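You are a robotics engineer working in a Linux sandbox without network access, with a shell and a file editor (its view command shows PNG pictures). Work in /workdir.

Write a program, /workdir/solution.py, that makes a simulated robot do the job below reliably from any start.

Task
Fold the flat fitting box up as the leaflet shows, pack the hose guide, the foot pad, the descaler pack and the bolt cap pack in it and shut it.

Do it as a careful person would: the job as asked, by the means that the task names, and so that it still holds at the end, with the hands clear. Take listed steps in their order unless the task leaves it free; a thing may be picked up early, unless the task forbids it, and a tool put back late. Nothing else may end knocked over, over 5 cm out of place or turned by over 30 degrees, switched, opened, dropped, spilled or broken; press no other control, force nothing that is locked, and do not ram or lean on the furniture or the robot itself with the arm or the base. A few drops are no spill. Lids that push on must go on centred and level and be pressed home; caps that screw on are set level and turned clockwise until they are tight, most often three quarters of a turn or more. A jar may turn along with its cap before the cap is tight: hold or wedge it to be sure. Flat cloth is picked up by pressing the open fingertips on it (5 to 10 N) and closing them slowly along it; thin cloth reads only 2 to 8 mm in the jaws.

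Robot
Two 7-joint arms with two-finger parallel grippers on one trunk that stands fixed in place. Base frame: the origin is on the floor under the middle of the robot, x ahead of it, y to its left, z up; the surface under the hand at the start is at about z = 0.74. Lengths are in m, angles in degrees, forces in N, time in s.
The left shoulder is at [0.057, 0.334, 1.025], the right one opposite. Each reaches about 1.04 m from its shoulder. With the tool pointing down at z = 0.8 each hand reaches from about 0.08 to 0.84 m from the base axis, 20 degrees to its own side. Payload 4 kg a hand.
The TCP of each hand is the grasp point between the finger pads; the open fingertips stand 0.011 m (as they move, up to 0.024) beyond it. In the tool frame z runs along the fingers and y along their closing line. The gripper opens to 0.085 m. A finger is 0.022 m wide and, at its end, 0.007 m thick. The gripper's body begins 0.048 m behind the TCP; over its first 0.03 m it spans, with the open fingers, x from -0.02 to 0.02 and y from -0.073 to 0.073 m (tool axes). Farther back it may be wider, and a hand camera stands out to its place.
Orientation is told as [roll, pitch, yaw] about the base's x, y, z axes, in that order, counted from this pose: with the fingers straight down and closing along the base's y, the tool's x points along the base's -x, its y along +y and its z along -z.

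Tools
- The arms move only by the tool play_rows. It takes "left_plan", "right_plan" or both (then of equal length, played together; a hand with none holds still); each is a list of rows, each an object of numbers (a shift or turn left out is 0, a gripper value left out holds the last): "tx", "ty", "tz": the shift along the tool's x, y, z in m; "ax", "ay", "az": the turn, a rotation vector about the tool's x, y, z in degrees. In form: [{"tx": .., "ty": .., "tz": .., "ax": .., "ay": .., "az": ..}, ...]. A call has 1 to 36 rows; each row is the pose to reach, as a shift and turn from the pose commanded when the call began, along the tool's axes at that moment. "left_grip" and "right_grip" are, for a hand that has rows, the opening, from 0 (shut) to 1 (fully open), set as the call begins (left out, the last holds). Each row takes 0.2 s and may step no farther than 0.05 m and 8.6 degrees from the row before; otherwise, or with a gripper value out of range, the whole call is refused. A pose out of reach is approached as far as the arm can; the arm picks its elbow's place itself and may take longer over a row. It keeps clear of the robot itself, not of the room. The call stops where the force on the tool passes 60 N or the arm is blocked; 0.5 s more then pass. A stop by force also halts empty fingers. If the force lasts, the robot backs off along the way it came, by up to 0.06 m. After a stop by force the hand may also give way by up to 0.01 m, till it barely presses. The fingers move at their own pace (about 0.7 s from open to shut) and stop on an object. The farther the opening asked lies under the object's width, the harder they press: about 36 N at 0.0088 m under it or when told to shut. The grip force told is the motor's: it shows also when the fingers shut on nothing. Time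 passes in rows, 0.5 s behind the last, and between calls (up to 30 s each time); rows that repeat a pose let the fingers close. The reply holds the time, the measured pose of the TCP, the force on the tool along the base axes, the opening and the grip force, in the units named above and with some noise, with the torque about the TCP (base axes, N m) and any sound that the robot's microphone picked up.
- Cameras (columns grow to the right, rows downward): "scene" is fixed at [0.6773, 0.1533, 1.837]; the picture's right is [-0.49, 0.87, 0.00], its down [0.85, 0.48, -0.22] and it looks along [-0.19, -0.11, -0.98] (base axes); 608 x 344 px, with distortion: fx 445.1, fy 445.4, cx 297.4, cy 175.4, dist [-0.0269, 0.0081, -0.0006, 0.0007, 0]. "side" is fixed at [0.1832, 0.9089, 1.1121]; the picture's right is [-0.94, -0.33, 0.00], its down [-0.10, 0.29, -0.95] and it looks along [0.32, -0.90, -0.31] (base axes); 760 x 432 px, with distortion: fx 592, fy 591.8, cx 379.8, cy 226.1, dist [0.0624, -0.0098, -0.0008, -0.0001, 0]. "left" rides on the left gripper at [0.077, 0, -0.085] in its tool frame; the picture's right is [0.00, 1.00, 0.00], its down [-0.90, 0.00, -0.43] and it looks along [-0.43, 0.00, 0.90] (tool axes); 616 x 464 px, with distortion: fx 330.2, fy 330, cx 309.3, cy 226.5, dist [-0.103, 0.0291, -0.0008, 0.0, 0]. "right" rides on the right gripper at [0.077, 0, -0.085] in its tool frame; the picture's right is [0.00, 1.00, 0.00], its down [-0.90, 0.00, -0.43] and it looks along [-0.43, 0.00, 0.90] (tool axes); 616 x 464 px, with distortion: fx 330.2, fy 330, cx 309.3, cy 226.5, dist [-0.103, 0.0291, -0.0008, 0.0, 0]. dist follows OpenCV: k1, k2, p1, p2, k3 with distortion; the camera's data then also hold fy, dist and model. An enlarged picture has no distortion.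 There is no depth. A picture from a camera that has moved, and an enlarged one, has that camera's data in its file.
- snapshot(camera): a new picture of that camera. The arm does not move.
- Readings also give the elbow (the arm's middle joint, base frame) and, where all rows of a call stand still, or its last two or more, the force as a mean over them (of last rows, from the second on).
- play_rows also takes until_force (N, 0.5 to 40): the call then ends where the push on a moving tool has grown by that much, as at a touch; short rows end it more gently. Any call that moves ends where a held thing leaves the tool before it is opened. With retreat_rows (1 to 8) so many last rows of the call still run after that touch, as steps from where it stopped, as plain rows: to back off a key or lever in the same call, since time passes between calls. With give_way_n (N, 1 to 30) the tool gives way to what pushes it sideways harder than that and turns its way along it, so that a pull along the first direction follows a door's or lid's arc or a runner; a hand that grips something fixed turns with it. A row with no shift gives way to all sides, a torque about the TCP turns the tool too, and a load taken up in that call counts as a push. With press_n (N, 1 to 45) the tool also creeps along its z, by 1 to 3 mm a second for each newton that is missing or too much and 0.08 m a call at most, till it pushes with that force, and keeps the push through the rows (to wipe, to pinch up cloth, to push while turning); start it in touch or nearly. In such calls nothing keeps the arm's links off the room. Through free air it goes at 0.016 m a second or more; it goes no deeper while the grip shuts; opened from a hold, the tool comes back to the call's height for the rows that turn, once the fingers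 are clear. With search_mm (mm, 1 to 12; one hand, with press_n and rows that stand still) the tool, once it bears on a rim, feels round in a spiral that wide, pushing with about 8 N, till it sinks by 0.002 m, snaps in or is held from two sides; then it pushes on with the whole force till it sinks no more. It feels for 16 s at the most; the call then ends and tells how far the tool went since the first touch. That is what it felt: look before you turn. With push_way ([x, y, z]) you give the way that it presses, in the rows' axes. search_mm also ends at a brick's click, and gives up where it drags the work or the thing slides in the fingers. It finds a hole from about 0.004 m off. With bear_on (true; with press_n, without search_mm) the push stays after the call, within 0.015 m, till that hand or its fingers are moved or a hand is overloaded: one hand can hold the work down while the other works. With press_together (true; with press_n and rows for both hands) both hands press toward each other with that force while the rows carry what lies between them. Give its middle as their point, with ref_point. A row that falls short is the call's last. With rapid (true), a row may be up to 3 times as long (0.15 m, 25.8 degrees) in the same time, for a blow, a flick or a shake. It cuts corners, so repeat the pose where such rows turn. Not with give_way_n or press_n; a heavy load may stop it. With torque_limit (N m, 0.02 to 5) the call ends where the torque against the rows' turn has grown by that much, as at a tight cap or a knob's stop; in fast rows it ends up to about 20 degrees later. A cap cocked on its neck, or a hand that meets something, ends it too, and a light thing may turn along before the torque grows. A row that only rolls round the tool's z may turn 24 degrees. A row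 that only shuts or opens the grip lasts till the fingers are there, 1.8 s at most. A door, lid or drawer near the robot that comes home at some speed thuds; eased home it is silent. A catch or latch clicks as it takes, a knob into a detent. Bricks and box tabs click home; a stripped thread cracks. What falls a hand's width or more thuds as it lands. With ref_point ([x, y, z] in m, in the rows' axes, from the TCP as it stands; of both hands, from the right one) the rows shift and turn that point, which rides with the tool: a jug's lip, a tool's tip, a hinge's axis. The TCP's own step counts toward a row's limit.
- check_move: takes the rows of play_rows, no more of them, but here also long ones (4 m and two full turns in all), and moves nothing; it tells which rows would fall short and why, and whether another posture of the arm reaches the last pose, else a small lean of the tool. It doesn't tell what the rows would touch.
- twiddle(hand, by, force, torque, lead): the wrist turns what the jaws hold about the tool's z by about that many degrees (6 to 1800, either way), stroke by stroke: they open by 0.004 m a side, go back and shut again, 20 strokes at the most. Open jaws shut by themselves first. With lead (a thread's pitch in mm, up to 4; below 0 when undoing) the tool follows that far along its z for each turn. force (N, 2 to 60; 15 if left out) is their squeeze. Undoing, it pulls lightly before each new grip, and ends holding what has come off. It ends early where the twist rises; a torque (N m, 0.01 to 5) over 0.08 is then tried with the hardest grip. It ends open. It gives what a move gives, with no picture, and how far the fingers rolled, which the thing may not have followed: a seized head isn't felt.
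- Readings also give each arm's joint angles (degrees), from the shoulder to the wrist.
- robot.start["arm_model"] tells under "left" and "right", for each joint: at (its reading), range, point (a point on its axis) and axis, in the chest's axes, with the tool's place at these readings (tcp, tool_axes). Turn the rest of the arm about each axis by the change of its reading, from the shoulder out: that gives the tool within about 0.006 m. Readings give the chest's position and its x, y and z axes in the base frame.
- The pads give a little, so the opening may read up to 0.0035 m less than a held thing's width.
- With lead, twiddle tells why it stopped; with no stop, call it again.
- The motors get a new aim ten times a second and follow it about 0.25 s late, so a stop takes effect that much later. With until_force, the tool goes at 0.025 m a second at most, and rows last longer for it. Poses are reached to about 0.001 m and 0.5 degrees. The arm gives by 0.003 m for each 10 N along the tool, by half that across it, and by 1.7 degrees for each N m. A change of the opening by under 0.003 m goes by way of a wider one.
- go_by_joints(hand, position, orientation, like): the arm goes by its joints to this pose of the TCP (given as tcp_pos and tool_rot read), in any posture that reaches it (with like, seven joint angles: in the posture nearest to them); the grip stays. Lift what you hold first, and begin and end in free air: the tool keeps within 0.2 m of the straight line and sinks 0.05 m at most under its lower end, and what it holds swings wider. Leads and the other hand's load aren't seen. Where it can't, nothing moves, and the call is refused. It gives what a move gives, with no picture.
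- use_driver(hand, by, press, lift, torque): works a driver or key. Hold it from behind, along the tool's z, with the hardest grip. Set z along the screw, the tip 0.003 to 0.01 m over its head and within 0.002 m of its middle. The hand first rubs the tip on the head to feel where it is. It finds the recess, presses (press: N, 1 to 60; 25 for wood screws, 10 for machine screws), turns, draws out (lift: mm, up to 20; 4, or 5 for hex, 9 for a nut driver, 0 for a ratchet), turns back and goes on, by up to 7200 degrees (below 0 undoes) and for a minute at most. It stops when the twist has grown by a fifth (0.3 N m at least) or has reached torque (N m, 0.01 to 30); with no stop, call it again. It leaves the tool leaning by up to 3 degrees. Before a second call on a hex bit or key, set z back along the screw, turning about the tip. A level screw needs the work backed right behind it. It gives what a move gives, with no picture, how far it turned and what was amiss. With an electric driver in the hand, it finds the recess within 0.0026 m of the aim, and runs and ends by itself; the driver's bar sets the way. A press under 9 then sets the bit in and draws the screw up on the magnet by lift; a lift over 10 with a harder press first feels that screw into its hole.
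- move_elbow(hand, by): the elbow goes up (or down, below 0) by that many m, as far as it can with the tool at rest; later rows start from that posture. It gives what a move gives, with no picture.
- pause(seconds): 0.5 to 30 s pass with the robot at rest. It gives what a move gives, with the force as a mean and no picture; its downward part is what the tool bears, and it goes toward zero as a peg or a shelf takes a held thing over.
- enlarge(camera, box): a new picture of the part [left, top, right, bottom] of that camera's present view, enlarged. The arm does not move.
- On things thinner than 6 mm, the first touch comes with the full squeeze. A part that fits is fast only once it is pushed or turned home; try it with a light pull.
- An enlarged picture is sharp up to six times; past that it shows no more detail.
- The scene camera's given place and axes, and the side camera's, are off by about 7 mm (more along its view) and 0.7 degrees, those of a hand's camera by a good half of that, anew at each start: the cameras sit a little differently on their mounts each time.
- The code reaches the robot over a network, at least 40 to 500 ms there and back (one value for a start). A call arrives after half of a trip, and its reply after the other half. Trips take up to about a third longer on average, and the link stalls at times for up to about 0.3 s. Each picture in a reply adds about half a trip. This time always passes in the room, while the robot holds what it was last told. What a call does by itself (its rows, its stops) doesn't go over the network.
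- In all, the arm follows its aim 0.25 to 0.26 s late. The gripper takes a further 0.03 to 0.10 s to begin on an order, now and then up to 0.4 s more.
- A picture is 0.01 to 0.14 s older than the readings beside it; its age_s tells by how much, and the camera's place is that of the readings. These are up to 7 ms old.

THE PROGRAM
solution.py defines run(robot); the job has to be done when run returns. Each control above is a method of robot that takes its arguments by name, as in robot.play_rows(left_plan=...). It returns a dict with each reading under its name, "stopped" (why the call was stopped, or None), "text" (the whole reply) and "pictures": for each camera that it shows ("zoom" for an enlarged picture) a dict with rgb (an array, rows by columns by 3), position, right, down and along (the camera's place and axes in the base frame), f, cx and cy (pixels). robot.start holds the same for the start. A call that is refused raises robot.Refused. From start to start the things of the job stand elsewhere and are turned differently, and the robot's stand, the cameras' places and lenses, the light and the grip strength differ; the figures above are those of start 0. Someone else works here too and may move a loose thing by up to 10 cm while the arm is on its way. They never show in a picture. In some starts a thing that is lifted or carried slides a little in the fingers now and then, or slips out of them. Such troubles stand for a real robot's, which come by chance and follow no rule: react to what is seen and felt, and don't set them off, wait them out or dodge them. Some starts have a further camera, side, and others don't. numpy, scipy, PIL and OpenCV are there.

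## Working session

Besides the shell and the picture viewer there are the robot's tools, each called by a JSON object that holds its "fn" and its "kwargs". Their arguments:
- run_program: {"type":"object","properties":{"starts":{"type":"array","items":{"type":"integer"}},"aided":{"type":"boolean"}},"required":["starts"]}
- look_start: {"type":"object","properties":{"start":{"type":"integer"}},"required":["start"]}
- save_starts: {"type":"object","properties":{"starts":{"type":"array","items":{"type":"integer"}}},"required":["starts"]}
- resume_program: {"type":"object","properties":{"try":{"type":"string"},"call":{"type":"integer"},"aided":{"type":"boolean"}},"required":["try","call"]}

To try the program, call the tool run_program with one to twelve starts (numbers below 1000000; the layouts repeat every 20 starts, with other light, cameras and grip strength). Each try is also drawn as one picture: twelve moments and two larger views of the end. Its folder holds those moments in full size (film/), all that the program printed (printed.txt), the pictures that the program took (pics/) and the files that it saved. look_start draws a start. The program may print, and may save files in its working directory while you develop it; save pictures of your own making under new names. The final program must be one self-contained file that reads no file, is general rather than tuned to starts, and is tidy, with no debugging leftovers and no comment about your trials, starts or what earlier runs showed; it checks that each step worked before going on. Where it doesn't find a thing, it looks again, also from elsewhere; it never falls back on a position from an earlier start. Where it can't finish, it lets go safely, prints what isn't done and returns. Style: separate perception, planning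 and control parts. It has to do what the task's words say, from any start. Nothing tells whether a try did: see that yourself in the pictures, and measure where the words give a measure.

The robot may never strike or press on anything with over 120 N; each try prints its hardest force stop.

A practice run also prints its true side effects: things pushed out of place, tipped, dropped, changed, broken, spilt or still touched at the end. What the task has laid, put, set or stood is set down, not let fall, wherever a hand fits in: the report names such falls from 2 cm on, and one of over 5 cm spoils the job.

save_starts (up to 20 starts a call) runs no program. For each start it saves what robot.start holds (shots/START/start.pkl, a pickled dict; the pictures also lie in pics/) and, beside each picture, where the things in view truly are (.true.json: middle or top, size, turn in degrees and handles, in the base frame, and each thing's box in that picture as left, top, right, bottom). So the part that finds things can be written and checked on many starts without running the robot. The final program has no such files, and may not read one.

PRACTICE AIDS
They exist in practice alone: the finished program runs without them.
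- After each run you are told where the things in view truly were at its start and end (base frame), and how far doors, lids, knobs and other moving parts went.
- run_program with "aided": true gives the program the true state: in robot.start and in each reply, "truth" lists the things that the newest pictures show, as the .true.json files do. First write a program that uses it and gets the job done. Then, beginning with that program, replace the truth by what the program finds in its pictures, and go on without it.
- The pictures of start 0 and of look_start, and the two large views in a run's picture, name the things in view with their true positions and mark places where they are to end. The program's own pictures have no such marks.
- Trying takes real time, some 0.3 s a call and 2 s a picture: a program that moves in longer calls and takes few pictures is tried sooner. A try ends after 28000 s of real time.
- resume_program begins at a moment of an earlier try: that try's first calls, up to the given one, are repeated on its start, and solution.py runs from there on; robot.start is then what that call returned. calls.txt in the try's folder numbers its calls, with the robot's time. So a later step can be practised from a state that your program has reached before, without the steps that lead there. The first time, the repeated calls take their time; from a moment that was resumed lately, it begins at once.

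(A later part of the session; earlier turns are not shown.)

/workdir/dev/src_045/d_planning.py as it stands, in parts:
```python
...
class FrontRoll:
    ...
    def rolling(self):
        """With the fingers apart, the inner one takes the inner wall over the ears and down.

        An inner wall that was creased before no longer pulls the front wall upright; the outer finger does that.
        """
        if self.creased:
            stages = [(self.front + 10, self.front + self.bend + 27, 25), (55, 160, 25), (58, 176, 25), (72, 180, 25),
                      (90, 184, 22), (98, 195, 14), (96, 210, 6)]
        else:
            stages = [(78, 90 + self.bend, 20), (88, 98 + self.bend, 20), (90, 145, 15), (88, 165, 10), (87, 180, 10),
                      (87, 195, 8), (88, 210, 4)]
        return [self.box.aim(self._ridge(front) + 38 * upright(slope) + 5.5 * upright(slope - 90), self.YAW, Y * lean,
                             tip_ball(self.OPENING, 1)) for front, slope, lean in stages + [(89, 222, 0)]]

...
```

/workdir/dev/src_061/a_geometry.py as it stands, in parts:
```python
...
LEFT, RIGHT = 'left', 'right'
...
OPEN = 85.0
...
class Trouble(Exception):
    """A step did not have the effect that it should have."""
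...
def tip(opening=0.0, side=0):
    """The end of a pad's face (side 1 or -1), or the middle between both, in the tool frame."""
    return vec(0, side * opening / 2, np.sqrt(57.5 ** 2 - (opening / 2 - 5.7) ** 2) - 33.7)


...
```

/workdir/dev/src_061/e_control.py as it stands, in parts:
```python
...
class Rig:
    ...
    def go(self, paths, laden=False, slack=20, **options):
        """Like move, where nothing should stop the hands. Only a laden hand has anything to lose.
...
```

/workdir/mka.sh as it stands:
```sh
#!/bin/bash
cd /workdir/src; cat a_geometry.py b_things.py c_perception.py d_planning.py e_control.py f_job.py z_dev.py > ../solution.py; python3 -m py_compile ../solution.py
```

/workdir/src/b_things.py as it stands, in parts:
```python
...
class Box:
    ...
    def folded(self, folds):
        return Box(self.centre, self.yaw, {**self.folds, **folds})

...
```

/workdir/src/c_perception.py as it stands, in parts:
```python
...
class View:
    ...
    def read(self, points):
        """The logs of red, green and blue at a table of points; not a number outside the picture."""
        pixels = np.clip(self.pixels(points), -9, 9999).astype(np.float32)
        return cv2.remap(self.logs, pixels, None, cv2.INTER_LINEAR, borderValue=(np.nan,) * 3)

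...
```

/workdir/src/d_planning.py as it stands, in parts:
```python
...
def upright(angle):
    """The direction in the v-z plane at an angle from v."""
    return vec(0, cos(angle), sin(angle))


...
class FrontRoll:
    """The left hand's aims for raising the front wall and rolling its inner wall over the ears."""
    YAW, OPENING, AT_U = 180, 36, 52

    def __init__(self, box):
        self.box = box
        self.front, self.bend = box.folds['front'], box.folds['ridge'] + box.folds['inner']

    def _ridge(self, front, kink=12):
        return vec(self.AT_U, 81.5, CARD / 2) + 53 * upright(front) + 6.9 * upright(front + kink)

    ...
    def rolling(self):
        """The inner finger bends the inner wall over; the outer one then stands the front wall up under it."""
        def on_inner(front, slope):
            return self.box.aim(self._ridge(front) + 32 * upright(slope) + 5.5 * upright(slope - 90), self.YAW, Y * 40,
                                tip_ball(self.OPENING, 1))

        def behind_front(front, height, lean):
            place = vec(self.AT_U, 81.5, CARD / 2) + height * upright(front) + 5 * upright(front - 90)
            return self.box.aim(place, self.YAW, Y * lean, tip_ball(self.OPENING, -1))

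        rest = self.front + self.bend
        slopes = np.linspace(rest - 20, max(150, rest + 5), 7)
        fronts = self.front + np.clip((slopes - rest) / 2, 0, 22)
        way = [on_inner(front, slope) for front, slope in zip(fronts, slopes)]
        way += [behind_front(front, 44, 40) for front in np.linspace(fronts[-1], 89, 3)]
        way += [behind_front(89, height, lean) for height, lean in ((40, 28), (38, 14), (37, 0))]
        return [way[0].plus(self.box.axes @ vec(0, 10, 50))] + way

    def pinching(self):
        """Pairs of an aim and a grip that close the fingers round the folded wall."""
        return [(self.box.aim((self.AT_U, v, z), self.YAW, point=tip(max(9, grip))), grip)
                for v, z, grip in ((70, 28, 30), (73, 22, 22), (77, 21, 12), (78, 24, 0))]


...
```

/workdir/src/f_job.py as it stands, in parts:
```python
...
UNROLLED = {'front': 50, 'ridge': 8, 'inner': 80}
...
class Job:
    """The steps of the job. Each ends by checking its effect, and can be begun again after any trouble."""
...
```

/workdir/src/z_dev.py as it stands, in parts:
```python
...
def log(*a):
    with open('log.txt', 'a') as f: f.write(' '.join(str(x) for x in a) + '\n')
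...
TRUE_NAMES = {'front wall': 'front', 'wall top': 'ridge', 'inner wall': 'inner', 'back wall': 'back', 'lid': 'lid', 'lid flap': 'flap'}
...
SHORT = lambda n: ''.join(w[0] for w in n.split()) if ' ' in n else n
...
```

```bash
cd /workdir; cat > hack.py <<'EOF'
def _tr(tag):
    SPY.snapshot(camera='scene')
    log('   TRUE', tag, ' '.join(f"{SHORT(m)}={SPY.truth[t]['now']:.0f}" for t, m in TRUE_NAMES.items() if m in ('front','ridge','inner','far front ear','near front ear','far side','near side')), SPY.truth['flat fitting box']['centre'], SPY.truth['flat fitting box']['tilt'])
def pinch_front(self):
    rig, plan = self.rig, FrontRoll(self.box)
    above, *way = plan.rolling()
    rig.go({LEFT: above}, grip={LEFT: plan.OPENING}, rest=2)
    for i, w in enumerate(way):
        rig.go({LEFT: w}, step=25, rest=1)
        _tr(f'roll {i}')
    SPY.snapshot(camera='left'); SPY.snapshot(camera='right')
    self.box = self.box.folded(UNROLLED)
    self.gripping = (LEFT, OPEN)
    for aim, grip in plan.pinching():
        rig.go({LEFT: aim}, grip={LEFT: grip}, rest=3 if grip else 5)
        _tr('pinch')
    raise SystemExit
Job.pinch_front = pinch_front
EOF
echo "066_start171 7 7" > resume.txt; ./mka.sh; sed -n 150,156p runs/066_start171/calls.txt
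```

```text
150 219.5 s pause
151 221.6 s play_rows
152 221.7 s snapshot
153 221.8 s snapshot
154 221.9 s enlarge
155 228.1 s play_rows
156 229.5 s play_rows
```

{"fn": "resume_program", "kwargs": {"try": "066_start171", "call": 154, "aided": true}}

```text
start 171: the program ran to its end; ended at 278 s after 54 calls; force stops 0; side effects: fitbox is still touched; fitbox front is still touched; fitbox inner is still touched; picture: runs/067_start171/film.png
truly, at the start (base frame, m): flat fitting box middle [0.434, 0.205, 0.75], turned 177.0 degrees; hose guide middle [0.559, 0.543, 0.757], turned 156.0 degrees; flat fitting box inside top [0.434, 0.203, 0.752], turned 177.0 degrees; foot pad middle [0.286, 0.421, 0.757], turned -130.0 degrees; descaler pack middle [0.523, -0.242, 0.757], turned -177.0 degrees; bolt cap pack middle [0.296, -0.159, 0.757], turned -91.0 degrees; flat fitting box lid middle [0.423, -0.006, 0.75], turned to 0.0 degrees (shut 90.0, open 0.0); flat fitting box right lid wing middle [0.318, -0.004, 0.75], turned to 0.0 degrees (shut 90.0, open 0.0); flat fitting box back wall middle [0.429, 0.097, 0.75], turned to -0.0 degrees (shut 90.0, open 0.0); flat fitting box inner wall middle [0.443, 0.373, 0.75], turned to -0.0 degrees (shut 90.0, open 0.0); flat fitting box right back ear middle [0.313, 0.104, 0.75], turned to 0.0 degrees (shut 90.0, open 0.0); flat fitting box wall top middle [0.441, 0.343, 0.75], turned to -0.0 degrees (shut 90.0, open 0.0); flat fitting box front wall middle [0.44, 0.313, 0.75], turned to -0.0 degrees (shut 90.0, open 0.0); flat fitting box lid flap middle [0.419, -0.104, 0.75], turned to 0.0 degrees (shut 90.0, open 0.0); flat fitting box left front ear middle [0.555, 0.307, 0.75], turned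 to -0.0 degrees (shut 90.0, open 0.0); flat fitting box left lid wing middle [0.528, -0.014, 0.75], turned to 0.0 degrees (shut 90.0, open 0.0)
truly, at the end (base frame, m): flat fitting box middle [0.436, 0.208, 0.75], turned 178.0 degrees; hose guide middle [0.559, 0.543, 0.757], turned 156.0 degrees; flat fitting box inside top [0.436, 0.207, 0.752], turned 178.0 degrees; foot pad middle [0.286, 0.421, 0.757], turned -130.0 degrees; descaler pack middle [0.523, -0.242, 0.757], turned -177.0 degrees; bolt cap pack middle [0.296, -0.159, 0.757], turned -91.0 degrees; flat fitting box left front ear middle [0.499, 0.285, 0.779], turned to 89.7 degrees (shut 90.0, open 0.0); flat fitting box wall top middle [0.438, 0.288, 0.807], turned to 24.6 degrees (shut 90.0, open 0.0); flat fitting box inner wall middle [0.437, 0.275, 0.786], turned to 127.9 degrees (shut 90.0, open 0.0); flat fitting box front wall middle [0.438, 0.29, 0.777], turned to 90.3 degrees (shut 90.0, open 0.0); flat fitting box back wall middle [0.433, 0.1, 0.751], turned to 0.4 degrees (shut 90.0, open 0.0); flat fitting box left back ear middle [0.495, 0.13, 0.778], turned to 92.9 degrees (shut 90.0, open 0.0); flat fitting box right back ear middle [0.372, 0.133, 0.778], turned to 91.7 degrees (shut 90.0, open 0.0); flat fitting box left side middle [0.526, 0.206, 0.777], turned to 86.8 degrees (shut 90.0, open 0.0); fitting box kit board middle [0.521, 0.132, 0.744], turned -93.0 degrees; flat fitting box right side middle [0.345, 0.211, 0.777], turned to 87.0 degrees (shut 90.0, open 0.0)
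truly, parts that move: flat fitting box lid turns from 90 (shut) to 0 (open) degrees: 0 at the start, -0.3 to 0 on the way, -0.3 at the end; flat fitting box right lid wing turns from 90 (shut) to 0 (open) degrees: 0 at the start, 0 to 0 on the way, 0 at the end; flat fitting box back wall turns from 90 (shut) to 0 (open) degrees: -0 at the start, -0 to 0.4 on the way, 0.4 at the end; flat fitting box inner wall turns from 90 (shut) to 0 (open) degrees: -0 at the start, -0 to 128.7 on the way, 127.9 at the end; flat fitting box right back ear turns from 90 (shut) to 0 (open) degrees: 0 at the start, -77.3 to 160.5 on the way, 91.7 at the end; flat fitting box wall top turns from 90 (shut) to 0 (open) degrees: -0 at the start, -0 to 24.6 on the way, 24.6 at the end; flat fitting box front wall turns from 90 (shut) to 0 (open) degrees: -0 at the start, -0 to 90.5 on the way, 90.3 at the end; flat fitting box lid flap turns from 90 (shut) to 0 (open) degrees: 0 at the start, 0 to 0 on the way, 0 at the end
```

```bash
cd /workdir; cat runs/067_start171/log.txt | cut -c1-170 | tail -48; ls runs/067_start171/pics | tail
```

```text
=== step 7 roll the front wall after call 154
155 227s raise_front:1457 | l [0.8 197.1 124.6] F[-0.2 -0.7 0.3] w0
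156 228s lift_edge:1371 | l [0.4 197.3 73.4] F[-0.1 0.4 -0.5] w85
157 230s lift_edge:1372 | l [0.4 196.5 5. ] F[-0.5 0.4 0.4] w85
158 232s lift_edge:1373 | l [0.3 196.9 0.2] F[0. -0.2 2.6] w85
159 234s lift_edge:1377 | l [0.8 190.9 0.1] F[0.6 12.8 0.8] w86
160 236s lift_edge:1378 | l [0.8 152.9 48.9] F[-1. 5.4 7.7] w85
161 239s lift_edge:1379 | l [0.1 199.4 74.8] F[0.1 0.1 0.4] w85
  LOOK 0 lift_edge:1380 [435.7 208.9 749.3] -1.3 ag 0.93 inner=31 | err [0.7 0.9 0.3] 0.7 tilt 0 inner=30
165 242s raise_front:1460 | l [53.1 222. 61.3] F[0.2 0.1 0. ] w0
166 246s raise_front:1461 | l [52.4 65. 76.7] F[0.1 1.1 2.1] w0
168 250s raise_front:1463 | l [53. 146. 124.8] F[-0.2 0.1 0.4] w0
  LOOK 1 raise_front:1465 [436.4 208.1 749.3] -1.7 ag 0.89 front=44 inner=37 | err [1.4 0.1 0.3] 0.3 tilt 0 inner=31
172 255s pinch_front:7 | l [53. 153.5 120.6] F[-0.3 0.2 0.5] w36
173 257s pinch_front:9 | l [52.5 145.3 67.5] F[1.1 0.7 0.3] w36
   TRUE roll 0 front=46 ridge=2 inner=31 ns=87 nfe=84 fs=86 ffe=86 [0.435, 0.208, 0.75] 0
175 258s pinch_front:9 | l [51.6 136.7 73.2] F[-0.4 -0. -0.1] w36
   TRUE roll 1 front=46 ridge=2 inner=31 ns=87 nfe=84 fs=86 ffe=86 [0.435, 0.208, 0.75] 0
177 259s pinch_front:9 | l [50.7 124.9 79.2] F[-0.1 -0. -0.9] w36
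   TRUE roll 2 front=54 ridge=2 inner=31 ns=87 nfe=84 fs=86 ffe=86 [0.435, 0.208, 0.75] 0
179 260s pinch_front:9 | l [50.7 109.7 84.3] F[-1. 0.7 0.1] w36
   TRUE roll 3 front=64 ridge=2 inner=31 ns=87 nfe=84 fs=86 ffe=86 [0.435, 0.208, 0.75] 0
181 261s pinch_front:9 | l [50.8 94.9 86.5] F[-0.6 0.7 -0.2] w36
   TRUE roll 4 front=72 ridge=4 inner=34 ns=87 nfe=84 fs=86 ffe=87 [0.435, 0.208, 0.75] 0
183 262s pinch_front:9 | l [50.3 85.9 84. ] F[-0. 1.4 1.6] w36
   TRUE roll 5 front=77 ridge=5 inner=39 ns=87 nfe=84 fs=86 ffe=88 [0.435, 0.208, 0.75] 0
185 263s pinch_front:9 | l [50.6 79.3 79.3] F[-0.1 2.2 2. ] w36
   TRUE roll 6 front=83 ridge=6 inner=42 ns=87 nfe=84 fs=86 ffe=89 [0.435, 0.208, 0.75] 0
187 264s pinch_front:9 | l [51.3 102. 42.9] F[0.1 0.3 8.9] w37
   TRUE roll 7 front=90 ridge=11 inner=56 ns=87 nfe=84 fs=86 ffe=90 [0.435, 0.208, 0.75] 0
189 265s pinch_front:9 | l [51.4 96.5 45.7] F[0.1 3.5 3.9] w37
   TRUE roll 8 front=90 ridge=12 inner=55 ns=87 nfe=84 fs=86 ffe=90 [0.435, 0.208, 0.75] 0
191 266s pinch_front:9 | l [51.1 88.3 47.5] F[1.6 3.7 3.8] w38
   TRUE roll 9 front=90 ridge=12 inner=55 ns=87 nfe=84 fs=86 ffe=90 [0.435, 0.208, 0.75] 0
193 268s pinch_front:9 | l [51.6 87.7 46. ] F[-1.2 2.2 9. ] w40
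   TRUE roll 10 front=90 ridge=16 inner=73 ns=87 nfe=84 fs=86 ffe=90 [0.435, 0.208, 0.75] 0
195 269s pinch_front:9 | l [51.6 87.9 43.6] F[-1.8 4. 8.8] w40
   TRUE roll 11 front=90 ridge=14 inner=98 ns=87 nfe=84 fs=86 ffe=90 [0.435, 0.208, 0.75] 0
197 271s pinch_front:9 | l [51.5 87.7 43.2] F[-1.8 2.8 9.3] w41
   TRUE roll 12 front=90 ridge=12 inner=109 ns=87 nfe=84 fs=86 ffe=90 [0.435, 0.208, 0.75] 0
201 273s pinch_front:15 | l [51.7 68.4 35.2] F[-3. -0.8 14.3] w38
   TRUE pinch front=90 ridge=14 inner=128 ns=87 nfe=84 fs=86 ffe=90 [0.435, 0.208, 0.75] 0
203 274s pinch_front:15 | l [51.8 68.3 32.8] F[-4.7 -6.1 22.6] w38
   TRUE pinch front=90 ridge=17 inner=129 ns=87 nfe=84 fs=86 ffe=90 [0.435, 0.208, 0.75] 0
205 276s pinch_front:15 | l [51.6 68.5 31.5] F[-6.1 -12.2 22.4] w39
   TRUE pinch front=90 ridge=20 inner=129 ns=87 nfe=84 fs=86 ffe=90 [0.435, 0.208, 0.75] 0
207 278s pinch_front:15 | l [52. 68.9 31.7] F[-3.9 -12.3 16.4] w38
   TRUE pinch front=90 ridge=24 inner=128 ns=87 nfe=84 fs=87 ffe=90 [0.436, 0.208, 0.75] 0
228_right.json
228_right.png
230_scene.json
230_scene.png
232_scene.json
232_scene.png
234_scene.json
234_scene.png
236_scene.json
236_scene.png
```

```bash
cd /workdir; grep "=== step 7" runs/066_start161/log.txt; echo "066_start161 7 7" > resume.txt
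```

```text
=== step 7 roll the front wall after call 153
```

View /workdir/runs/067_start171/pics/228_right.png

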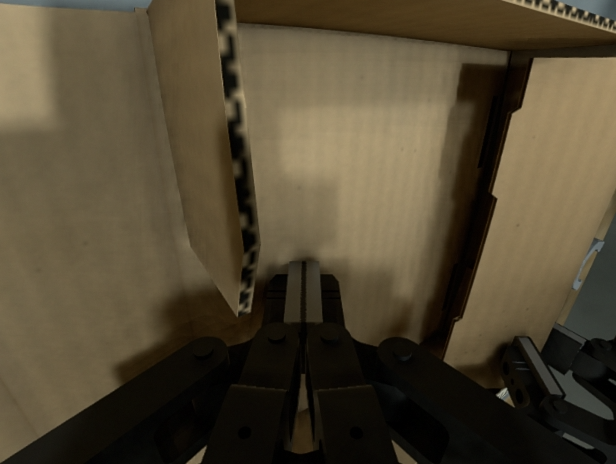

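{"fn": "resume_program", "kwargs": {"try": "066_start161", "call": 153, "aided": true}}

```text
start 161: the program ran to its end; ended at 318 s after 55 calls; force stops 0; side effects: fitbox is still touched; fitbox front is still touched; fitbox inner is still touched; picture: runs/068_start161/film.png
truly, at the start (base frame, m): flat fitting box middle [0.55, 0.099, 0.75], turned -180.0 degrees; hose guide middle [0.503, 0.372, 0.757], turned 31.0 degrees; flat fitting box inside top [0.55, 0.097, 0.752], turned -180.0 degrees; foot pad middle [0.685, 0.345, 0.757], turned -55.0 degrees; descaler pack middle [0.648, -0.286, 0.757], turned -137.0 degrees; bolt cap pack middle [0.471, -0.372, 0.757], turned -15.0 degrees; flat fitting box inner wall middle [0.549, 0.267, 0.75], turned to -0.0 degrees (shut 90.0, open 0.0); flat fitting box wall top middle [0.549, 0.237, 0.75], turned to -0.0 degrees (shut 90.0, open 0.0); flat fitting box front wall middle [0.549, 0.207, 0.75], turned to -0.0 degrees (shut 90.0, open 0.0); flat fitting box right front ear middle [0.434, 0.207, 0.75], turned to -0.0 degrees (shut 90.0, open 0.0); flat fitting box left front ear middle [0.665, 0.207, 0.75], turned to -0.0 degrees (shut 90.0, open 0.0); flat fitting box right lid wing middle [0.445, -0.116, 0.75], turned to 0.0 degrees (shut 90.0, open 0.0); flat fitting box right back ear middle [0.434, -0.009, 0.75], turned to 0.0 degrees (shut 90.0, open 0.0); flat fitting box lid middle [0.55, -0.112, 0.75], turned to 0.0 degrees (shut 90.0, open 0.0); flat fitting box back wall middle [0.55, -0.009, 0.75], turned to -0.0 degrees (shut 90.0, open 0.0); flat fitting box lid flap middle [0.55, -0.211, 0.75], turned to 0.0 degrees (shut 90.0, open 0.0)
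truly, at the end (base frame, m): flat fitting box middle [0.55, 0.101, 0.75], turned -178.0 degrees; hose guide middle [0.503, 0.372, 0.757], turned 31.0 degrees; flat fitting box inside top [0.55, 0.099, 0.752], turned -178.0 degrees; foot pad middle [0.685, 0.345, 0.757], turned -55.0 degrees; descaler pack middle [0.648, -0.285, 0.757], turned -137.0 degrees; bolt cap pack middle [0.471, -0.372, 0.757], turned -15.0 degrees; flat fitting box left front ear middle [0.609, 0.181, 0.778], turned to 90.0 degrees (shut 90.0, open 0.0); flat fitting box wall top middle [0.548, 0.179, 0.805], turned to 57.4 degrees (shut 90.0, open 0.0); flat fitting box inner wall middle [0.548, 0.176, 0.781], turned to 121.9 degrees (shut 90.0, open 0.0); flat fitting box front wall middle [0.548, 0.182, 0.777], turned to 90.5 degrees (shut 90.0, open 0.0); flat fitting box back wall middle [0.554, -0.007, 0.751], turned to 0.4 degrees (shut 90.0, open 0.0); flat fitting box right back ear middle [0.492, 0.022, 0.778], turned to 93.0 degrees (shut 90.0, open 0.0); flat fitting box left back ear middle [0.613, 0.026, 0.778], turned to 92.8 degrees (shut 90.0, open 0.0); flat fitting box left side middle [0.64, 0.103, 0.777], turned to 87.6 degrees (shut 90.0, open 0.0); fitting box kit board middle [0.64, 0.031, 0.744], turned -90.0 degrees; flat fitting box right side middle [0.46, 0.098, 0.777], turned to 87.6 degrees (shut 90.0, open 0.0)
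truly, parts that move: flat fitting box inner wall turns from 90 (shut) to 0 (open) degrees: -0 at the start, -0 to 128 on the way, 121.9 at the end; flat fitting box wall top turns from 90 (shut) to 0 (open) degrees: -0 at the start, -0 to 57.4 on the way, 57.4 at the end; flat fitting box front wall turns from 90 (shut) to 0 (open) degrees: -0 at the start, -0 to 90.5 on the way, 90.5 at the end; flat fitting box right front ear turns from 90 (shut) to 0 (open) degrees: -0 at the start, -74.5 to 145.4 on the way, 84 at the end; flat fitting box left front ear turns from 90 (shut) to 0 (open) degrees: -0 at the start, -78.2 to 148.2 on the way, 90 at the end; flat fitting box right lid wing turns from 90 (shut) to 0 (open) degrees: 0 at the start, 0 to 0 on the way, 0 at the end; flat fitting box right back ear turns from 90 (shut) to 0 (open) degrees: 0 at the start, -74.5 to 161.7 on the way, 93 at the end; flat fitting box lid turns from 90 (shut) to 0 (open) degrees: 0 at the start, -0.3 to 0 on the way, -0.3 at the end
```

```bash
cd /workdir; cat runs/068_start161/log.txt | cut -c1-170 | tail -37
```

```text
171 285s pinch_front:7 | l [53.3 151.1 120. ] F[0.2 -0. 0.1] w36
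172 287s pinch_front:9 | l [52.1 141.8 72.1] F[-0.7 -0.2 0.3] w36
   TRUE roll 0 front=48 ridge=4 inner=31 ns=87 nfe=84 fs=86 ffe=85 [0.55, 0.1, 0.75] 0
174 288s pinch_front:9 | l [51.6 133.8 76.9] F[0.6 1.1 0.5] w36
   TRUE roll 1 front=48 ridge=4 inner=31 ns=87 nfe=84 fs=86 ffe=85 [0.55, 0.1, 0.75] 0
176 290s pinch_front:9 | l [51.2 123. 81.9] F[-0.4 1. 0.6] w36
   TRUE roll 2 front=54 ridge=4 inner=31 ns=86 nfe=84 fs=86 ffe=85 [0.55, 0.1, 0.75] 0
178 291s pinch_front:9 | l [51.1 107.4 84.4] F[-0.1 0.1 0.1] w36
   TRUE roll 3 front=64 ridge=5 inner=33 ns=86 nfe=84 fs=86 ffe=86 [0.55, 0.1, 0.75] 0
180 293s pinch_front:9 | l [52.2 94.6 86.7] F[0.6 0.1 -0.7] w36
   TRUE roll 4 front=72 ridge=5 inner=34 ns=86 nfe=84 fs=86 ffe=88 [0.55, 0.101, 0.75] 0
182 295s pinch_front:9 | l [50.8 82.2 84.8] F[0.7 0.9 0.4] w36
   TRUE roll 5 front=79 ridge=6 inner=38 ns=86 nfe=84 fs=86 ffe=88 [0.55, 0.101, 0.75] 0
184 296s pinch_front:9 | l [52.8 75.9 80.3] F[0.4 2. 2.3] w36
   TRUE roll 6 front=83 ridge=8 inner=44 ns=86 nfe=84 fs=86 ffe=89 [0.55, 0.101, 0.75] 0
186 298s pinch_front:9 | l [53.3 100.7 44.3] F[1.2 -0.4 7. ] w36
   TRUE roll 7 front=86 ridge=13 inner=62 ns=86 nfe=84 fs=86 ffe=89 [0.55, 0.101, 0.75] 0
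188 299s pinch_front:9 | l [53.1 96.2 44.6] F[-1. 1.8 4.2] w36
   TRUE roll 8 front=90 ridge=13 inner=57 ns=86 nfe=84 fs=86 ffe=90 [0.55, 0.101, 0.75] 0
190 301s pinch_front:9 | l [53.3 87.7 46.9] F[-1.1 3. 3.8] w37
   TRUE roll 9 front=90 ridge=14 inner=58 ns=86 nfe=84 fs=86 ffe=90 [0.55, 0.101, 0.75] 0
192 303s pinch_front:9 | l [53.3 87.8 43.4] F[0.4 2.7 4.1] w36
   TRUE roll 10 front=90 ridge=18 inner=77 ns=86 nfe=84 fs=86 ffe=90 [0.55, 0.1, 0.75] 0
194 305s pinch_front:9 | l [52.7 86.6 41.9] F[-0.6 1.9 3.8] w36
   TRUE roll 11 front=90 ridge=17 inner=95 ns=86 nfe=84 fs=86 ffe=90 [0.55, 0.1, 0.75] 0
196 306s pinch_front:9 | l [52.7 86.3 40.7] F[-0.5 1.1 4. ] w36
   TRUE roll 12 front=90 ridge=16 inner=111 ns=86 nfe=84 fs=86 ffe=90 [0.55, 0.1, 0.75] 0
     >> stopped in row 4 (left hand): the held thing left the tool; the commanded pose is now the measured one
200 309s pinch_front:15 | l [53.3 67.2 32.4] F[0.1 0.1 4.1] w34
201 311s pinch_front:15 | l [53. 69.8 29.9] F[1.6 -1.9 2.4] w30
   TRUE pinch front=90 ridge=14 inner=128 ns=86 nfe=84 fs=86 ffe=90 [0.55, 0.101, 0.75] 0
203 313s pinch_front:15 | l [53.1 71.4 27.6] F[0.4 -3.7 6.8] w24
   TRUE pinch front=90 ridge=23 inner=128 ns=87 nfe=84 fs=87 ffe=90 [0.55, 0.101, 0.75] 0
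205 315s pinch_front:15 | l [53. 76. 24.6] F[0.2 -4.5 6.5] w14
   TRUE pinch front=90 ridge=46 inner=124 ns=87 nfe=84 fs=87 ffe=90 [0.55, 0.101, 0.75] 0
207 318s pinch_front:15 | l [52.8 78.7 23.5] F[4.2 -3.1 -2.6] w9
   TRUE pinch front=90 ridge=57 inner=122 ns=88 nfe=84 fs=88 ffe=90 [0.55, 0.101, 0.75] 0
```

```bash
cd /workdir; cp -r src dev/src_066; python3 - <<'EOF'
p='src/d_planning.py'; s=open(p).read()
s=s.replace("YAW, OPENING, AT_U = 180, 36, 52","YAW, OPENING, AT_U = 180, 44, 52")
s=s.replace('''        """The inner finger bends the inner wall over; the outer one then stands the front wall up under it."""
''','''        """The inner finger bends the inner wall over; the outer one then stands the front wall up under it.

        The inner finger keeps its distance from the crease, since its pad does not slide on the card.
        """
''')
s=s.replace("self._ridge(front) + 32 * upright(slope)","self._ridge(front) + 38 * upright(slope)")
s=s.replace('''        slopes = np.linspace(rest - 20, max(150, rest + 5), 7)
        fronts = self.front + np.clip((slopes - rest) / 2, 0, 22)
''','''        slopes = np.linspace(rest - 20, max(130, rest + 5), 6)
        fronts = self.front + np.clip(0.7 * (slopes - rest), 0, 35)
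''')
s=s.replace('''        way += [behind_front(front, 44, 40) for front in np.linspace(fronts[-1], 89, 3)]
        way += [behind_front(89, height, lean) for height, lean in ((40, 28), (38, 14), (37, 0))]
''','''        way += [behind_front((fronts[-1] + 89) / 2, 48, 40)]
        way += [behind_front(89, height, lean) for height, lean in ((48, 40), (43, 30), (39, 22))]
''')
s=s.replace('''        return [(self.box.aim((self.AT_U, v, z), self.YAW, point=tip(max(9, grip))), grip)
                for v, z, grip in ((70, 28, 30), (73, 22, 22), (77, 21, 12), (78, 24, 0))]
''','''        stages = ((66, 38, 12, 36), (70, 29, 0, 29), (73, 23, 0, 21), (77, 21, 0, 12), (78, 24, 0, 0))
        return [(self.box.aim((self.AT_U, v, z), self.YAW, Y * lean, tip(max(9, grip))), grip)
                for v, z, lean, grip in stages]
''')
open(p,'w').write(s)
EOF
./mka.sh; echo "066_start171 7 7" > resume.txt
```

```text
(no output)
```

{"fn": "resume_program", "kwargs": {"try": "066_start171", "call": 154, "aided": true}}

```text
start 171: the program ran to its end; ended at 278 s after 51 calls; force stops 0; side effects: fitbox is still touched; fitbox front is still touched; fitbox inner is still touched; picture: runs/069_start171/film.png
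truly, at the start (base frame, m): flat fitting box middle [0.434, 0.205, 0.75], turned 177.0 degrees; hose guide middle [0.559, 0.543, 0.757], turned 156.0 degrees; flat fitting box inside top [0.434, 0.203, 0.752], turned 177.0 degrees; foot pad middle [0.286, 0.421, 0.757], turned -130.0 degrees; descaler pack middle [0.523, -0.242, 0.757], turned -177.0 degrees; bolt cap pack middle [0.296, -0.159, 0.757], turned -91.0 degrees; flat fitting box lid middle [0.423, -0.006, 0.75], turned to 0.0 degrees (shut 90.0, open 0.0); flat fitting box right lid wing middle [0.318, -0.004, 0.75], turned to 0.0 degrees (shut 90.0, open 0.0); flat fitting box back wall middle [0.429, 0.097, 0.75], turned to -0.0 degrees (shut 90.0, open 0.0); flat fitting box inner wall middle [0.443, 0.373, 0.75], turned to -0.0 degrees (shut 90.0, open 0.0); flat fitting box right back ear middle [0.313, 0.104, 0.75], turned to 0.0 degrees (shut 90.0, open 0.0); flat fitting box wall top middle [0.441, 0.343, 0.75], turned to -0.0 degrees (shut 90.0, open 0.0); flat fitting box front wall middle [0.44, 0.313, 0.75], turned to -0.0 degrees (shut 90.0, open 0.0); flat fitting box lid flap middle [0.419, -0.104, 0.75], turned to 0.0 degrees (shut 90.0, open 0.0); flat fitting box left front ear middle [0.555, 0.307, 0.75], turned to -0.0 degrees (shut 90.0, open 0.0); flat fitting box left lid wing middle [0.528, -0.014, 0.75], turned to 0.0 degrees (shut 90.0, open 0.0)
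truly, at the end (base frame, m): flat fitting box middle [0.435, 0.208, 0.75], turned 178.0 degrees; hose guide middle [0.559, 0.543, 0.757], turned 156.0 degrees; flat fitting box inside top [0.435, 0.207, 0.752], turned 178.0 degrees; foot pad middle [0.286, 0.421, 0.757], turned -130.0 degrees; descaler pack middle [0.523, -0.242, 0.757], turned -177.0 degrees; bolt cap pack middle [0.296, -0.159, 0.757], turned -91.0 degrees; flat fitting box left front ear middle [0.498, 0.285, 0.778], turned to 90.0 degrees (shut 90.0, open 0.0); flat fitting box wall top middle [0.438, 0.286, 0.805], turned to 57.7 degrees (shut 90.0, open 0.0); flat fitting box inner wall middle [0.437, 0.284, 0.781], turned to 121.6 degrees (shut 90.0, open 0.0); flat fitting box front wall middle [0.438, 0.29, 0.777], turned to 90.5 degrees (shut 90.0, open 0.0); flat fitting box back wall middle [0.432, 0.1, 0.751], turned to 0.4 degrees (shut 90.0, open 0.0); flat fitting box left back ear middle [0.494, 0.13, 0.778], turned to 92.9 degrees (shut 90.0, open 0.0); flat fitting box right back ear middle [0.372, 0.133, 0.778], turned to 91.7 degrees (shut 90.0, open 0.0); flat fitting box left side middle [0.525, 0.206, 0.777], turned to 87.6 degrees (shut 90.0, open 0.0); fitting box kit board middle [0.521, 0.132, 0.744], turned -93.0 degrees; flat fitting box right side middle [0.345, 0.211, 0.777], turned to 87.7 degrees (shut 90.0, open 0.0)
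truly, parts that move: flat fitting box lid turns from 90 (shut) to 0 (open) degrees: 0 at the start, 0 to 0 on the way, 0 at the end; flat fitting box right lid wing turns from 90 (shut) to 0 (open) degrees: 0 at the start, 0 to 0 on the way, 0 at the end; flat fitting box back wall turns from 90 (shut) to 0 (open) degrees: -0 at the start, -0 to 0.4 on the way, 0.4 at the end; flat fitting box inner wall turns from 90 (shut) to 0 (open) degrees: -0 at the start, -0 to 127.2 on the way, 121.6 at the end; flat fitting box right back ear turns from 90 (shut) to 0 (open) degrees: 0 at the start, 0 to 91.8 on the way, 91.7 at the end; flat fitting box wall top turns from 90 (shut) to 0 (open) degrees: -0 at the start, -0 to 57.7 on the way, 57.7 at the end; flat fitting box front wall turns from 90 (shut) to 0 (open) degrees: -0 at the start, -0.1 to 90.5 on the way, 90.5 at the end; flat fitting box lid flap turns from 90 (shut) to 0 (open) degrees: 0 at the start, 0 to 0 on the way, 0 at the end
```

```bash
cd /workdir; cat runs/069_start171/log.txt | cut -c1-170 | tail -34
```

```text
  LOOK 1 raise_front:1469 [436.4 208. 749.3] -1.7 ag 0.91 front=46 inner=35 | err [1.4 -0. 0.3] 0.3 tilt 0 front=47 inner=29
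172 256s pinch_front:7 | l [51.9 154.9 125. ] F[-0. 0. 0.1] w44
173 258s pinch_front:9 | l [52.2 145.8 74.6] F[-0.4 0.5 -0.1] w44
   TRUE roll 0 front=47 ridge=4 inner=29 ns=87 nfe=84 fs=86 ffe=86 [0.435, 0.208, 0.75] 0
175 259s pinch_front:9 | l [51.3 137.7 79.1] F[1. -0.4 0.6] w44
   TRUE roll 1 front=47 ridge=4 inner=29 ns=87 nfe=84 fs=86 ffe=86 [0.435, 0.208, 0.75] 0
177 260s pinch_front:9 | l [51.6 124. 86.2] F[-0.1 1.4 0.4] w44
   TRUE roll 2 front=54 ridge=4 inner=29 ns=87 nfe=84 fs=86 ffe=86 [0.435, 0.208, 0.75] 0
179 261s pinch_front:9 | l [51.1 106.3 91.5] F[-0.5 0.1 -0.6] w44
   TRUE roll 3 front=65 ridge=4 inner=30 ns=87 nfe=84 fs=86 ffe=86 [0.435, 0.208, 0.75] 0
181 262s pinch_front:9 | l [50.8 87.7 93.8] F[-0. 1. 0.3] w44
   TRUE roll 4 front=76 ridge=5 inner=32 ns=87 nfe=84 fs=86 ffe=88 [0.435, 0.208, 0.75] 0
183 263s pinch_front:9 | l [51.9 70.5 93.3] F[0.4 0.7 -0.1] w44
   TRUE roll 5 front=85 ridge=6 inner=34 ns=87 nfe=84 fs=86 ffe=89 [0.435, 0.208, 0.75] 0
185 264s pinch_front:9 | l [52.9 91.3 50.5] F[1.3 1.1 2.6] w44
   TRUE roll 6 front=90 ridge=12 inner=48 ns=87 nfe=84 fs=86 ffe=90 [0.435, 0.208, 0.75] 0
187 265s pinch_front:9 | l [52.6 87.8 51. ] F[-0.8 2.1 2.4] w44
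   TRUE roll 7 front=90 ridge=12 inner=50 ns=87 nfe=84 fs=86 ffe=90 [0.435, 0.208, 0.75] 0
189 266s pinch_front:9 | l [52.4 87.5 46.2] F[0.8 -1.1 3. ] w44
   TRUE roll 8 front=90 ridge=16 inner=64 ns=87 nfe=84 fs=86 ffe=90 [0.435, 0.208, 0.75] 0
191 268s pinch_front:9 | l [52.6 86.8 41.8] F[0.8 0.5 2.9] w44
   TRUE roll 9 front=90 ridge=16 inner=80 ns=87 nfe=84 fs=86 ffe=90 [0.435, 0.208, 0.75] 0
     >> stopped in row 4 (left hand): the held thing left the tool; the commanded pose is now the measured one
195 269s pinch_front:15 | l [52.4 65.4 41.2] F[0. 1. 3.] w37
196 271s pinch_front:15 | l [52.6 66.7 39.8] F[0.1 -0.1 3.1] w37
   TRUE pinch front=89 ridge=14 inner=106 ns=87 nfe=84 fs=86 ffe=90 [0.435, 0.208, 0.75] 0
198 272s pinch_front:15 | l [52.2 69.6 30.9] F[0.1 -1.7 3. ] w29
   TRUE pinch front=90 ridge=13 inner=127 ns=87 nfe=84 fs=86 ffe=90 [0.435, 0.208, 0.75] 0
200 274s pinch_front:15 | l [52.5 71.7 26.8] F[-2.4 -3.1 9.3] w23
   TRUE pinch front=90 ridge=25 inner=127 ns=87 nfe=84 fs=86 ffe=90 [0.435, 0.208, 0.75] 0
202 276s pinch_front:15 | l [52.6 75.8 22.6] F[-1. -4.7 4.5] w15
   TRUE pinch front=90 ridge=44 inner=124 ns=87 nfe=84 fs=87 ffe=90 [0.435, 0.208, 0.75] 0
204 278s pinch_front:15 | l [52.4 78.5 22.3] F[-0.1 -2. -0.2] w9
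   TRUE pinch front=90 ridge=58 inner=122 ns=88 nfe=84 fs=88 ffe=90 [0.435, 0.208, 0.75] 0
```

```bash
cd /workdir; python3 - <<'EOF'
p='src/d_planning.py'; s=open(p).read()
s=s.replace('''        way += [behind_front((fronts[-1] + 89) / 2, 48, 40)]
        way += [behind_front(89, height, lean) for height, lean in ((48, 40), (43, 30), (39, 22))]
''','''        way += [behind_front(front, 43, 40) for front in np.arange(fronts[-1], 76, 12)]
        way += [behind_front(*stage) for stage in ((86, 47, 40), (89, 47, 40), (89, 43, 30), (89, 39, 22))]
''')
open(p,'w').write(s)
EOF
cat > hack.py <<'EOF'
_pf0 = Job.pinch_front
def pinch_front(self):
    _pf0(self)
    if not self.retries: raise Trouble('deliberate')
Job.pinch_front = pinch_front
EOF
./mka.sh; echo "066_start171 7 7" > resume.txt
```

```text
(no output)
```

{"fn": "resume_program", "kwargs": {"try": "066_start171", "call": 154, "aided": true}}

```text
start 171: the program ran to its end; ended at 347 s after 72 calls; force stops 0; side effects: none; picture: runs/070_start171/film.png
truly, at the start (base frame, m): flat fitting box middle [0.434, 0.205, 0.75], turned 177.0 degrees; hose guide middle [0.559, 0.543, 0.757], turned 156.0 degrees; flat fitting box inside top [0.434, 0.203, 0.752], turned 177.0 degrees; foot pad middle [0.286, 0.421, 0.757], turned -130.0 degrees; descaler pack middle [0.523, -0.242, 0.757], turned -177.0 degrees; bolt cap pack middle [0.296, -0.159, 0.757], turned -91.0 degrees; flat fitting box lid middle [0.423, -0.006, 0.75], turned to 0.0 degrees (shut 90.0, open 0.0); flat fitting box right lid wing middle [0.318, -0.004, 0.75], turned to 0.0 degrees (shut 90.0, open 0.0); flat fitting box back wall middle [0.429, 0.097, 0.75], turned to -0.0 degrees (shut 90.0, open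 0.0); flat fitting box inner wall middle [0.443, 0.373, 0.75], turned to -0.0 degrees (shut 90.0, open 0.0); flat fitting box right back ear middle [0.313, 0.104, 0.75], turned to 0.0 degrees (shut 90.0, open 0.0); flat fitting box wall top middle [0.441, 0.343, 0.75], turned to -0.0 degrees (shut 90.0, open 0.0); flat fitting box front wall middle [0.44, 0.313, 0.75], turned to -0.0 degrees (shut 90.0, open 0.0); flat fitting box lid flap middle [0.419, -0.104, 0.75], turned to 0.0 degrees (shut 90.0, open 0.0); flat fitting box left front ear middle [0.555, 0.307, 0.75], turned to -0.0 degrees (shut 90.0, open 0.0); flat fitting box left lid wing middle [0.528, -0.014, 0.75], turned to 0.0 degrees (shut 90.0, open 0.0)
truly, at the end (base frame, m): flat fitting box middle [0.436, 0.205, 0.75], turned 178.0 degrees; hose guide middle [0.559, 0.543, 0.757], turned 156.0 degrees; flat fitting box inside top [0.436, 0.204, 0.752], turned 178.0 degrees; foot pad middle [0.286, 0.421, 0.757], turned -130.0 degrees; descaler pack middle [0.523, -0.242, 0.757], turned -177.0 degrees; bolt cap pack middle [0.296, -0.159, 0.757], turned -91.0 degrees; flat fitting box wall top middle [0.439, 0.284, 0.804], turned to 80.0 degrees (shut 90.0, open 0.0); flat fitting box left front ear middle [0.499, 0.282, 0.778], turned to 89.6 degrees (shut 90.0, open 0.0); flat fitting box right back ear middle [0.374, 0.13, 0.778], turned to 91.6 degrees (shut 90.0, open 0.0); flat fitting box inner wall middle [0.439, 0.28, 0.779], turned to 99.1 degrees (shut 90.0, open 0.0); flat fitting box front wall middle [0.439, 0.287, 0.777], turned to 89.5 degrees (shut 90.0, open 0.0); flat fitting box left side middle [0.526, 0.202, 0.777], turned to 88.9 degrees (shut 90.0, open 0.0); flat fitting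 box back wall middle [0.433, 0.097, 0.751], turned to 0.1 degrees (shut 90.0, open 0.0); flat fitting box right front ear middle [0.379, 0.286, 0.778], turned to 89.6 degrees (shut 90.0, open 0.0); flat fitting box right side middle [0.347, 0.209, 0.777], turned to 88.9 degrees (shut 90.0, open 0.0); flat fitting box right lid wing middle [0.324, -0.005, 0.751], turned to 0.0 degrees (shut 90.0, open 0.0)
truly, parts that move: flat fitting box lid turns from 90 (shut) to 0 (open) degrees: 0 at the start, -0.1 to 0 on the way, -0.1 at the end; flat fitting box right lid wing turns from 90 (shut) to 0 (open) degrees: 0 at the start, 0 to 0 on the way, 0 at the end; flat fitting box back wall turns from 90 (shut) to 0 (open) degrees: -0 at the start, -0 to 0.4 on the way, 0.1 at the end; flat fitting box inner wall turns from 90 (shut) to 0 (open) degrees: -0 at the start, -0 to 127.1 on the way, 99.1 at the end; flat fitting box right back ear turns from 90 (shut) to 0 (open) degrees: 0 at the start, 0 to 91.8 on the way, 91.6 at the end; flat fitting box wall top turns from 90 (shut) to 0 (open) degrees: -0 at the start, -0 to 81.4 on the way, 80 at the end; flat fitting box front wall turns from 90 (shut) to 0 (open) degrees: -0 at the start, -0 to 90.5 on the way, 89.5 at the end; flat fitting box lid flap turns from 90 (shut) to 0 (open) degrees: 0 at the start, 0 to 0 on the way, 0 at the end
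Trouble in "roll the front wall": deliberate
```

```bash
cd /workdir; cat runs/070_start171/log.txt | cut -c1-170 | tail -56
```

```text
  LOOK 0 lift_edge:1384 [435.7 209.1 749.3] -1.3 ag 0.93 inner=30 | err [0.7 1.1 0.3] 0.7 tilt 0 inner=29
165 242s raise_front:1464 | l [53. 222.4 60.2] F[0.3 0.1 -0.1] w0
166 246s raise_front:1465 | l [51.7 65.1 77. ] F[1.6 1.1 3.4] w0
168 250s raise_front:1467 | l [52.2 146.2 125.6] F[-0.2 0. 0.4] w0
  LOOK 1 raise_front:1469 [436.2 208.1 749.3] -1.6 ag 0.90 front=45 inner=34 | err [1.2 0.1 0.3] 0.4 tilt 0 inner=30
172 255s pinch_front:1493 | l [52.5 157.7 124.7] F[0.3 0.1 -0.2] w44
173 259s pinch_front:1494 | l [52. 86.6 40.9] F[-1. 1.3 3.3] w44
174 260s pinch_front:1498 | l [51.5 65.4 39.4] F[0. 0.4 3.3] w36
175 262s pinch_front:1498 | l [51.6 68.5 29.8] F[-0.6 -1.2 3.6] w29
176 264s pinch_front:1498 | l [52. 71.3 26. ] F[-1.1 -2.2 7.9] w24
177 265s pinch_front:1498 | l [52.1 75.6 22.9] F[-1.1 -3.4 5.9] w15
178 267s pinch_front:1498 | l [52.1 78.6 22.4] F[1.8 -1.8 0.1] w9
PRINT Trouble in "roll the front wall": deliberate
179 268s withdraw:1358 | l [52.1 78.7 22.3] F[0.5 0.1 0.9] w9
180 270s withdraw:1359 | l [52.3 78.4 22.4] F[0.2 -0.2 0.4] w85
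181 272s withdraw:1363 | l [51.3 79.1 23.1] F[-0.1 -0.2 0. ] w85
182 274s withdraw:1365 | l [50.9 78.9 163.4] F[0.1 -0. 0.5] w85
183 275s withdraw:1363 | r [0.6 -35.2 4.2] F[-2.1 -2.3 10.2] w0
184 278s withdraw:1365 | r [-0.8 -90.1 123.1] F[-0.3 -0.2 0.6] w0
185 281s view_from:1276 | r [0. -269. 240.1] F[-0.2 0.5 -0.5] w0
186 284s view_from:1277 | l [2.5 109.9 238.8] F[-0. -0.3 0.3] w85 | r [0.1 -269.1 239.7] F[0.1 -0.1 0.1] w0
  LOOK 2 look_afresh:1286 [435.5 207.5 749.3] -1.5 ag 1.00 front=54 inner=90 | err [-0.5 0.5 0.3] 0.5 tilt 0 front=52 ridge=28 inner=72
190 292s hold:1329 | r [-1.2 -34.5 125.6] F[0.1 0.2 -0.2] w0 | l [59. 129.3 125.6] F[0.3 0.2 -0.1] w85
  LOOK 3 hold:1330 [435.4 206.7 749.3] -1.3 ag 0.90 | err [-0.6 -0.3 0.3] 0.7 tilt 0 ridge=28 inner=72
194 295s hold:1333 | r [-1.5 -34.5 11.5] F[0.2 0.3 -0.6] w0
195 297s hold:1335 | r [-0.2 -33.2 3.4] F[-6.9 -13.7 40.5] w0
196 299s hold:1336 | r [-0.1 -33.1 3.5] F[-2.4 -1.4 40.3] w0
  LOOK 4 hold:1337 [437.1 208.5 749.3] -1.3 ag 0.87 | err [1.1 -0.5 0.3] 0.7 tilt 0 ridge=28 inner=72
200 305s pinch_front:1493 | l [49.4 104.7 134.3] F[0. -0.1 0.4] w44
201 309s pinch_front:1494 | l [52.8 87.5 40.6] F[0.4 2.4 1.1] w44
202 311s pinch_front:1498 | l [52.4 67.2 37. ] F[-0.6 1.9 0.4] w36
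203 313s pinch_front:1498 | l [52.8 69. 29.2] F[0.3 1. 2. ] w30
     >> stopped in row 4 (left hand): the held thing left the tool; the commanded pose is now the measured one
204 314s pinch_front:1498 | l [52. 71.7 25.5] F[0.5 3.2 4.6] w24
205 315s pinch_front:1498 | l [52.4 74.2 25.2] F[-0.6 -3.5 -0.5] w21
     >> stopped in row 4 (left hand): the held thing left the tool; the commanded pose is now the measured one
206 317s pinch_front:1498 | l [52.5 76.9 23.7] F[-0. -5.8 0.8] w13
207 318s pinch_front:1498 | l [52.8 76.4 23.7] F[0.6 3.7 2.8] w14
208 320s pinch_front:1498 | l [52.7 78.6 23.4] F[2.6 4.2 -3.1] w9
209 322s press_tabs_home:1504 | l [52.8 78.5 23.3] F[-4.9 5.9 22.6] w9
210 324s rise:1349 | r [-1.7 -34. 18.5] F[-0.2 0.1 0.4] w0
211 325s rise:1350 | r [-0.6 -36.9 124.3] F[0.2 0.2 -0.6] w0
212 327s press_tabs_home:1508 | r [-52.3 75. 67.9] F[-0.1 0.2 -0.5] w0
213 329s press_tabs_home:1510 | r [-52.2 76.3 60.2] F[-0.1 -4. 15.1] w0
214 330s press_tabs_home:1511 | l [53.1 76.4 23.8] F[1. 3.2 -4.9] w9
215 332s press_tabs_home:1512 | l [53.3 78.2 23.6] F[0.5 1. 0.8] w9
216 334s press_tabs_home:1514 | r [-52.2 77.1 59.4] F[-2. -4.3 25.8] w0
217 336s press_tabs_home:1514 | r [-52.3 77.5 58.9] F[-2.3 -6.3 32.5] w0
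     >> heard: click, click
218 338s press_tabs_home:1514 | r [-52. 76.7 58. ] F[-1.8 -7.3 42. ] w0
219 340s rise:1349 | r [-51.7 76.9 66.3] F[-0. -0. -0.1] w0 SHORT 10 0
220 341s rise:1350 | r [-52.3 77.2 126.6] F[-0.5 -0. 0.5] w0
221 342s press_tabs_home:1518 | l [53.3 74.1 25.9] F[0.3 -0.1 -0.6] w10
222 344s press_tabs_home:1519 | l [53.3 74.1 25.9] F[0.2 -0.2 0.1] w30
223 346s press_tabs_home:1521 | l [53.1 73.8 131.3] F[0. -0.3 0.6] w30 | r [-80.5 -121. 125.2] F[-0. -0.8 0. ] w0
  LOOK 5 roll_front:1482 [436.8 205.7 749.3] -2.2 ag 1.00 front=88 | err [0.8 0.7 0.3] -0.2 tilt 0 front=90 ridge=80 inner=99
```

```bash
cd /workdir; rm -f hack.py resume.txt; ./mka.sh
```

```text
(no output)
```

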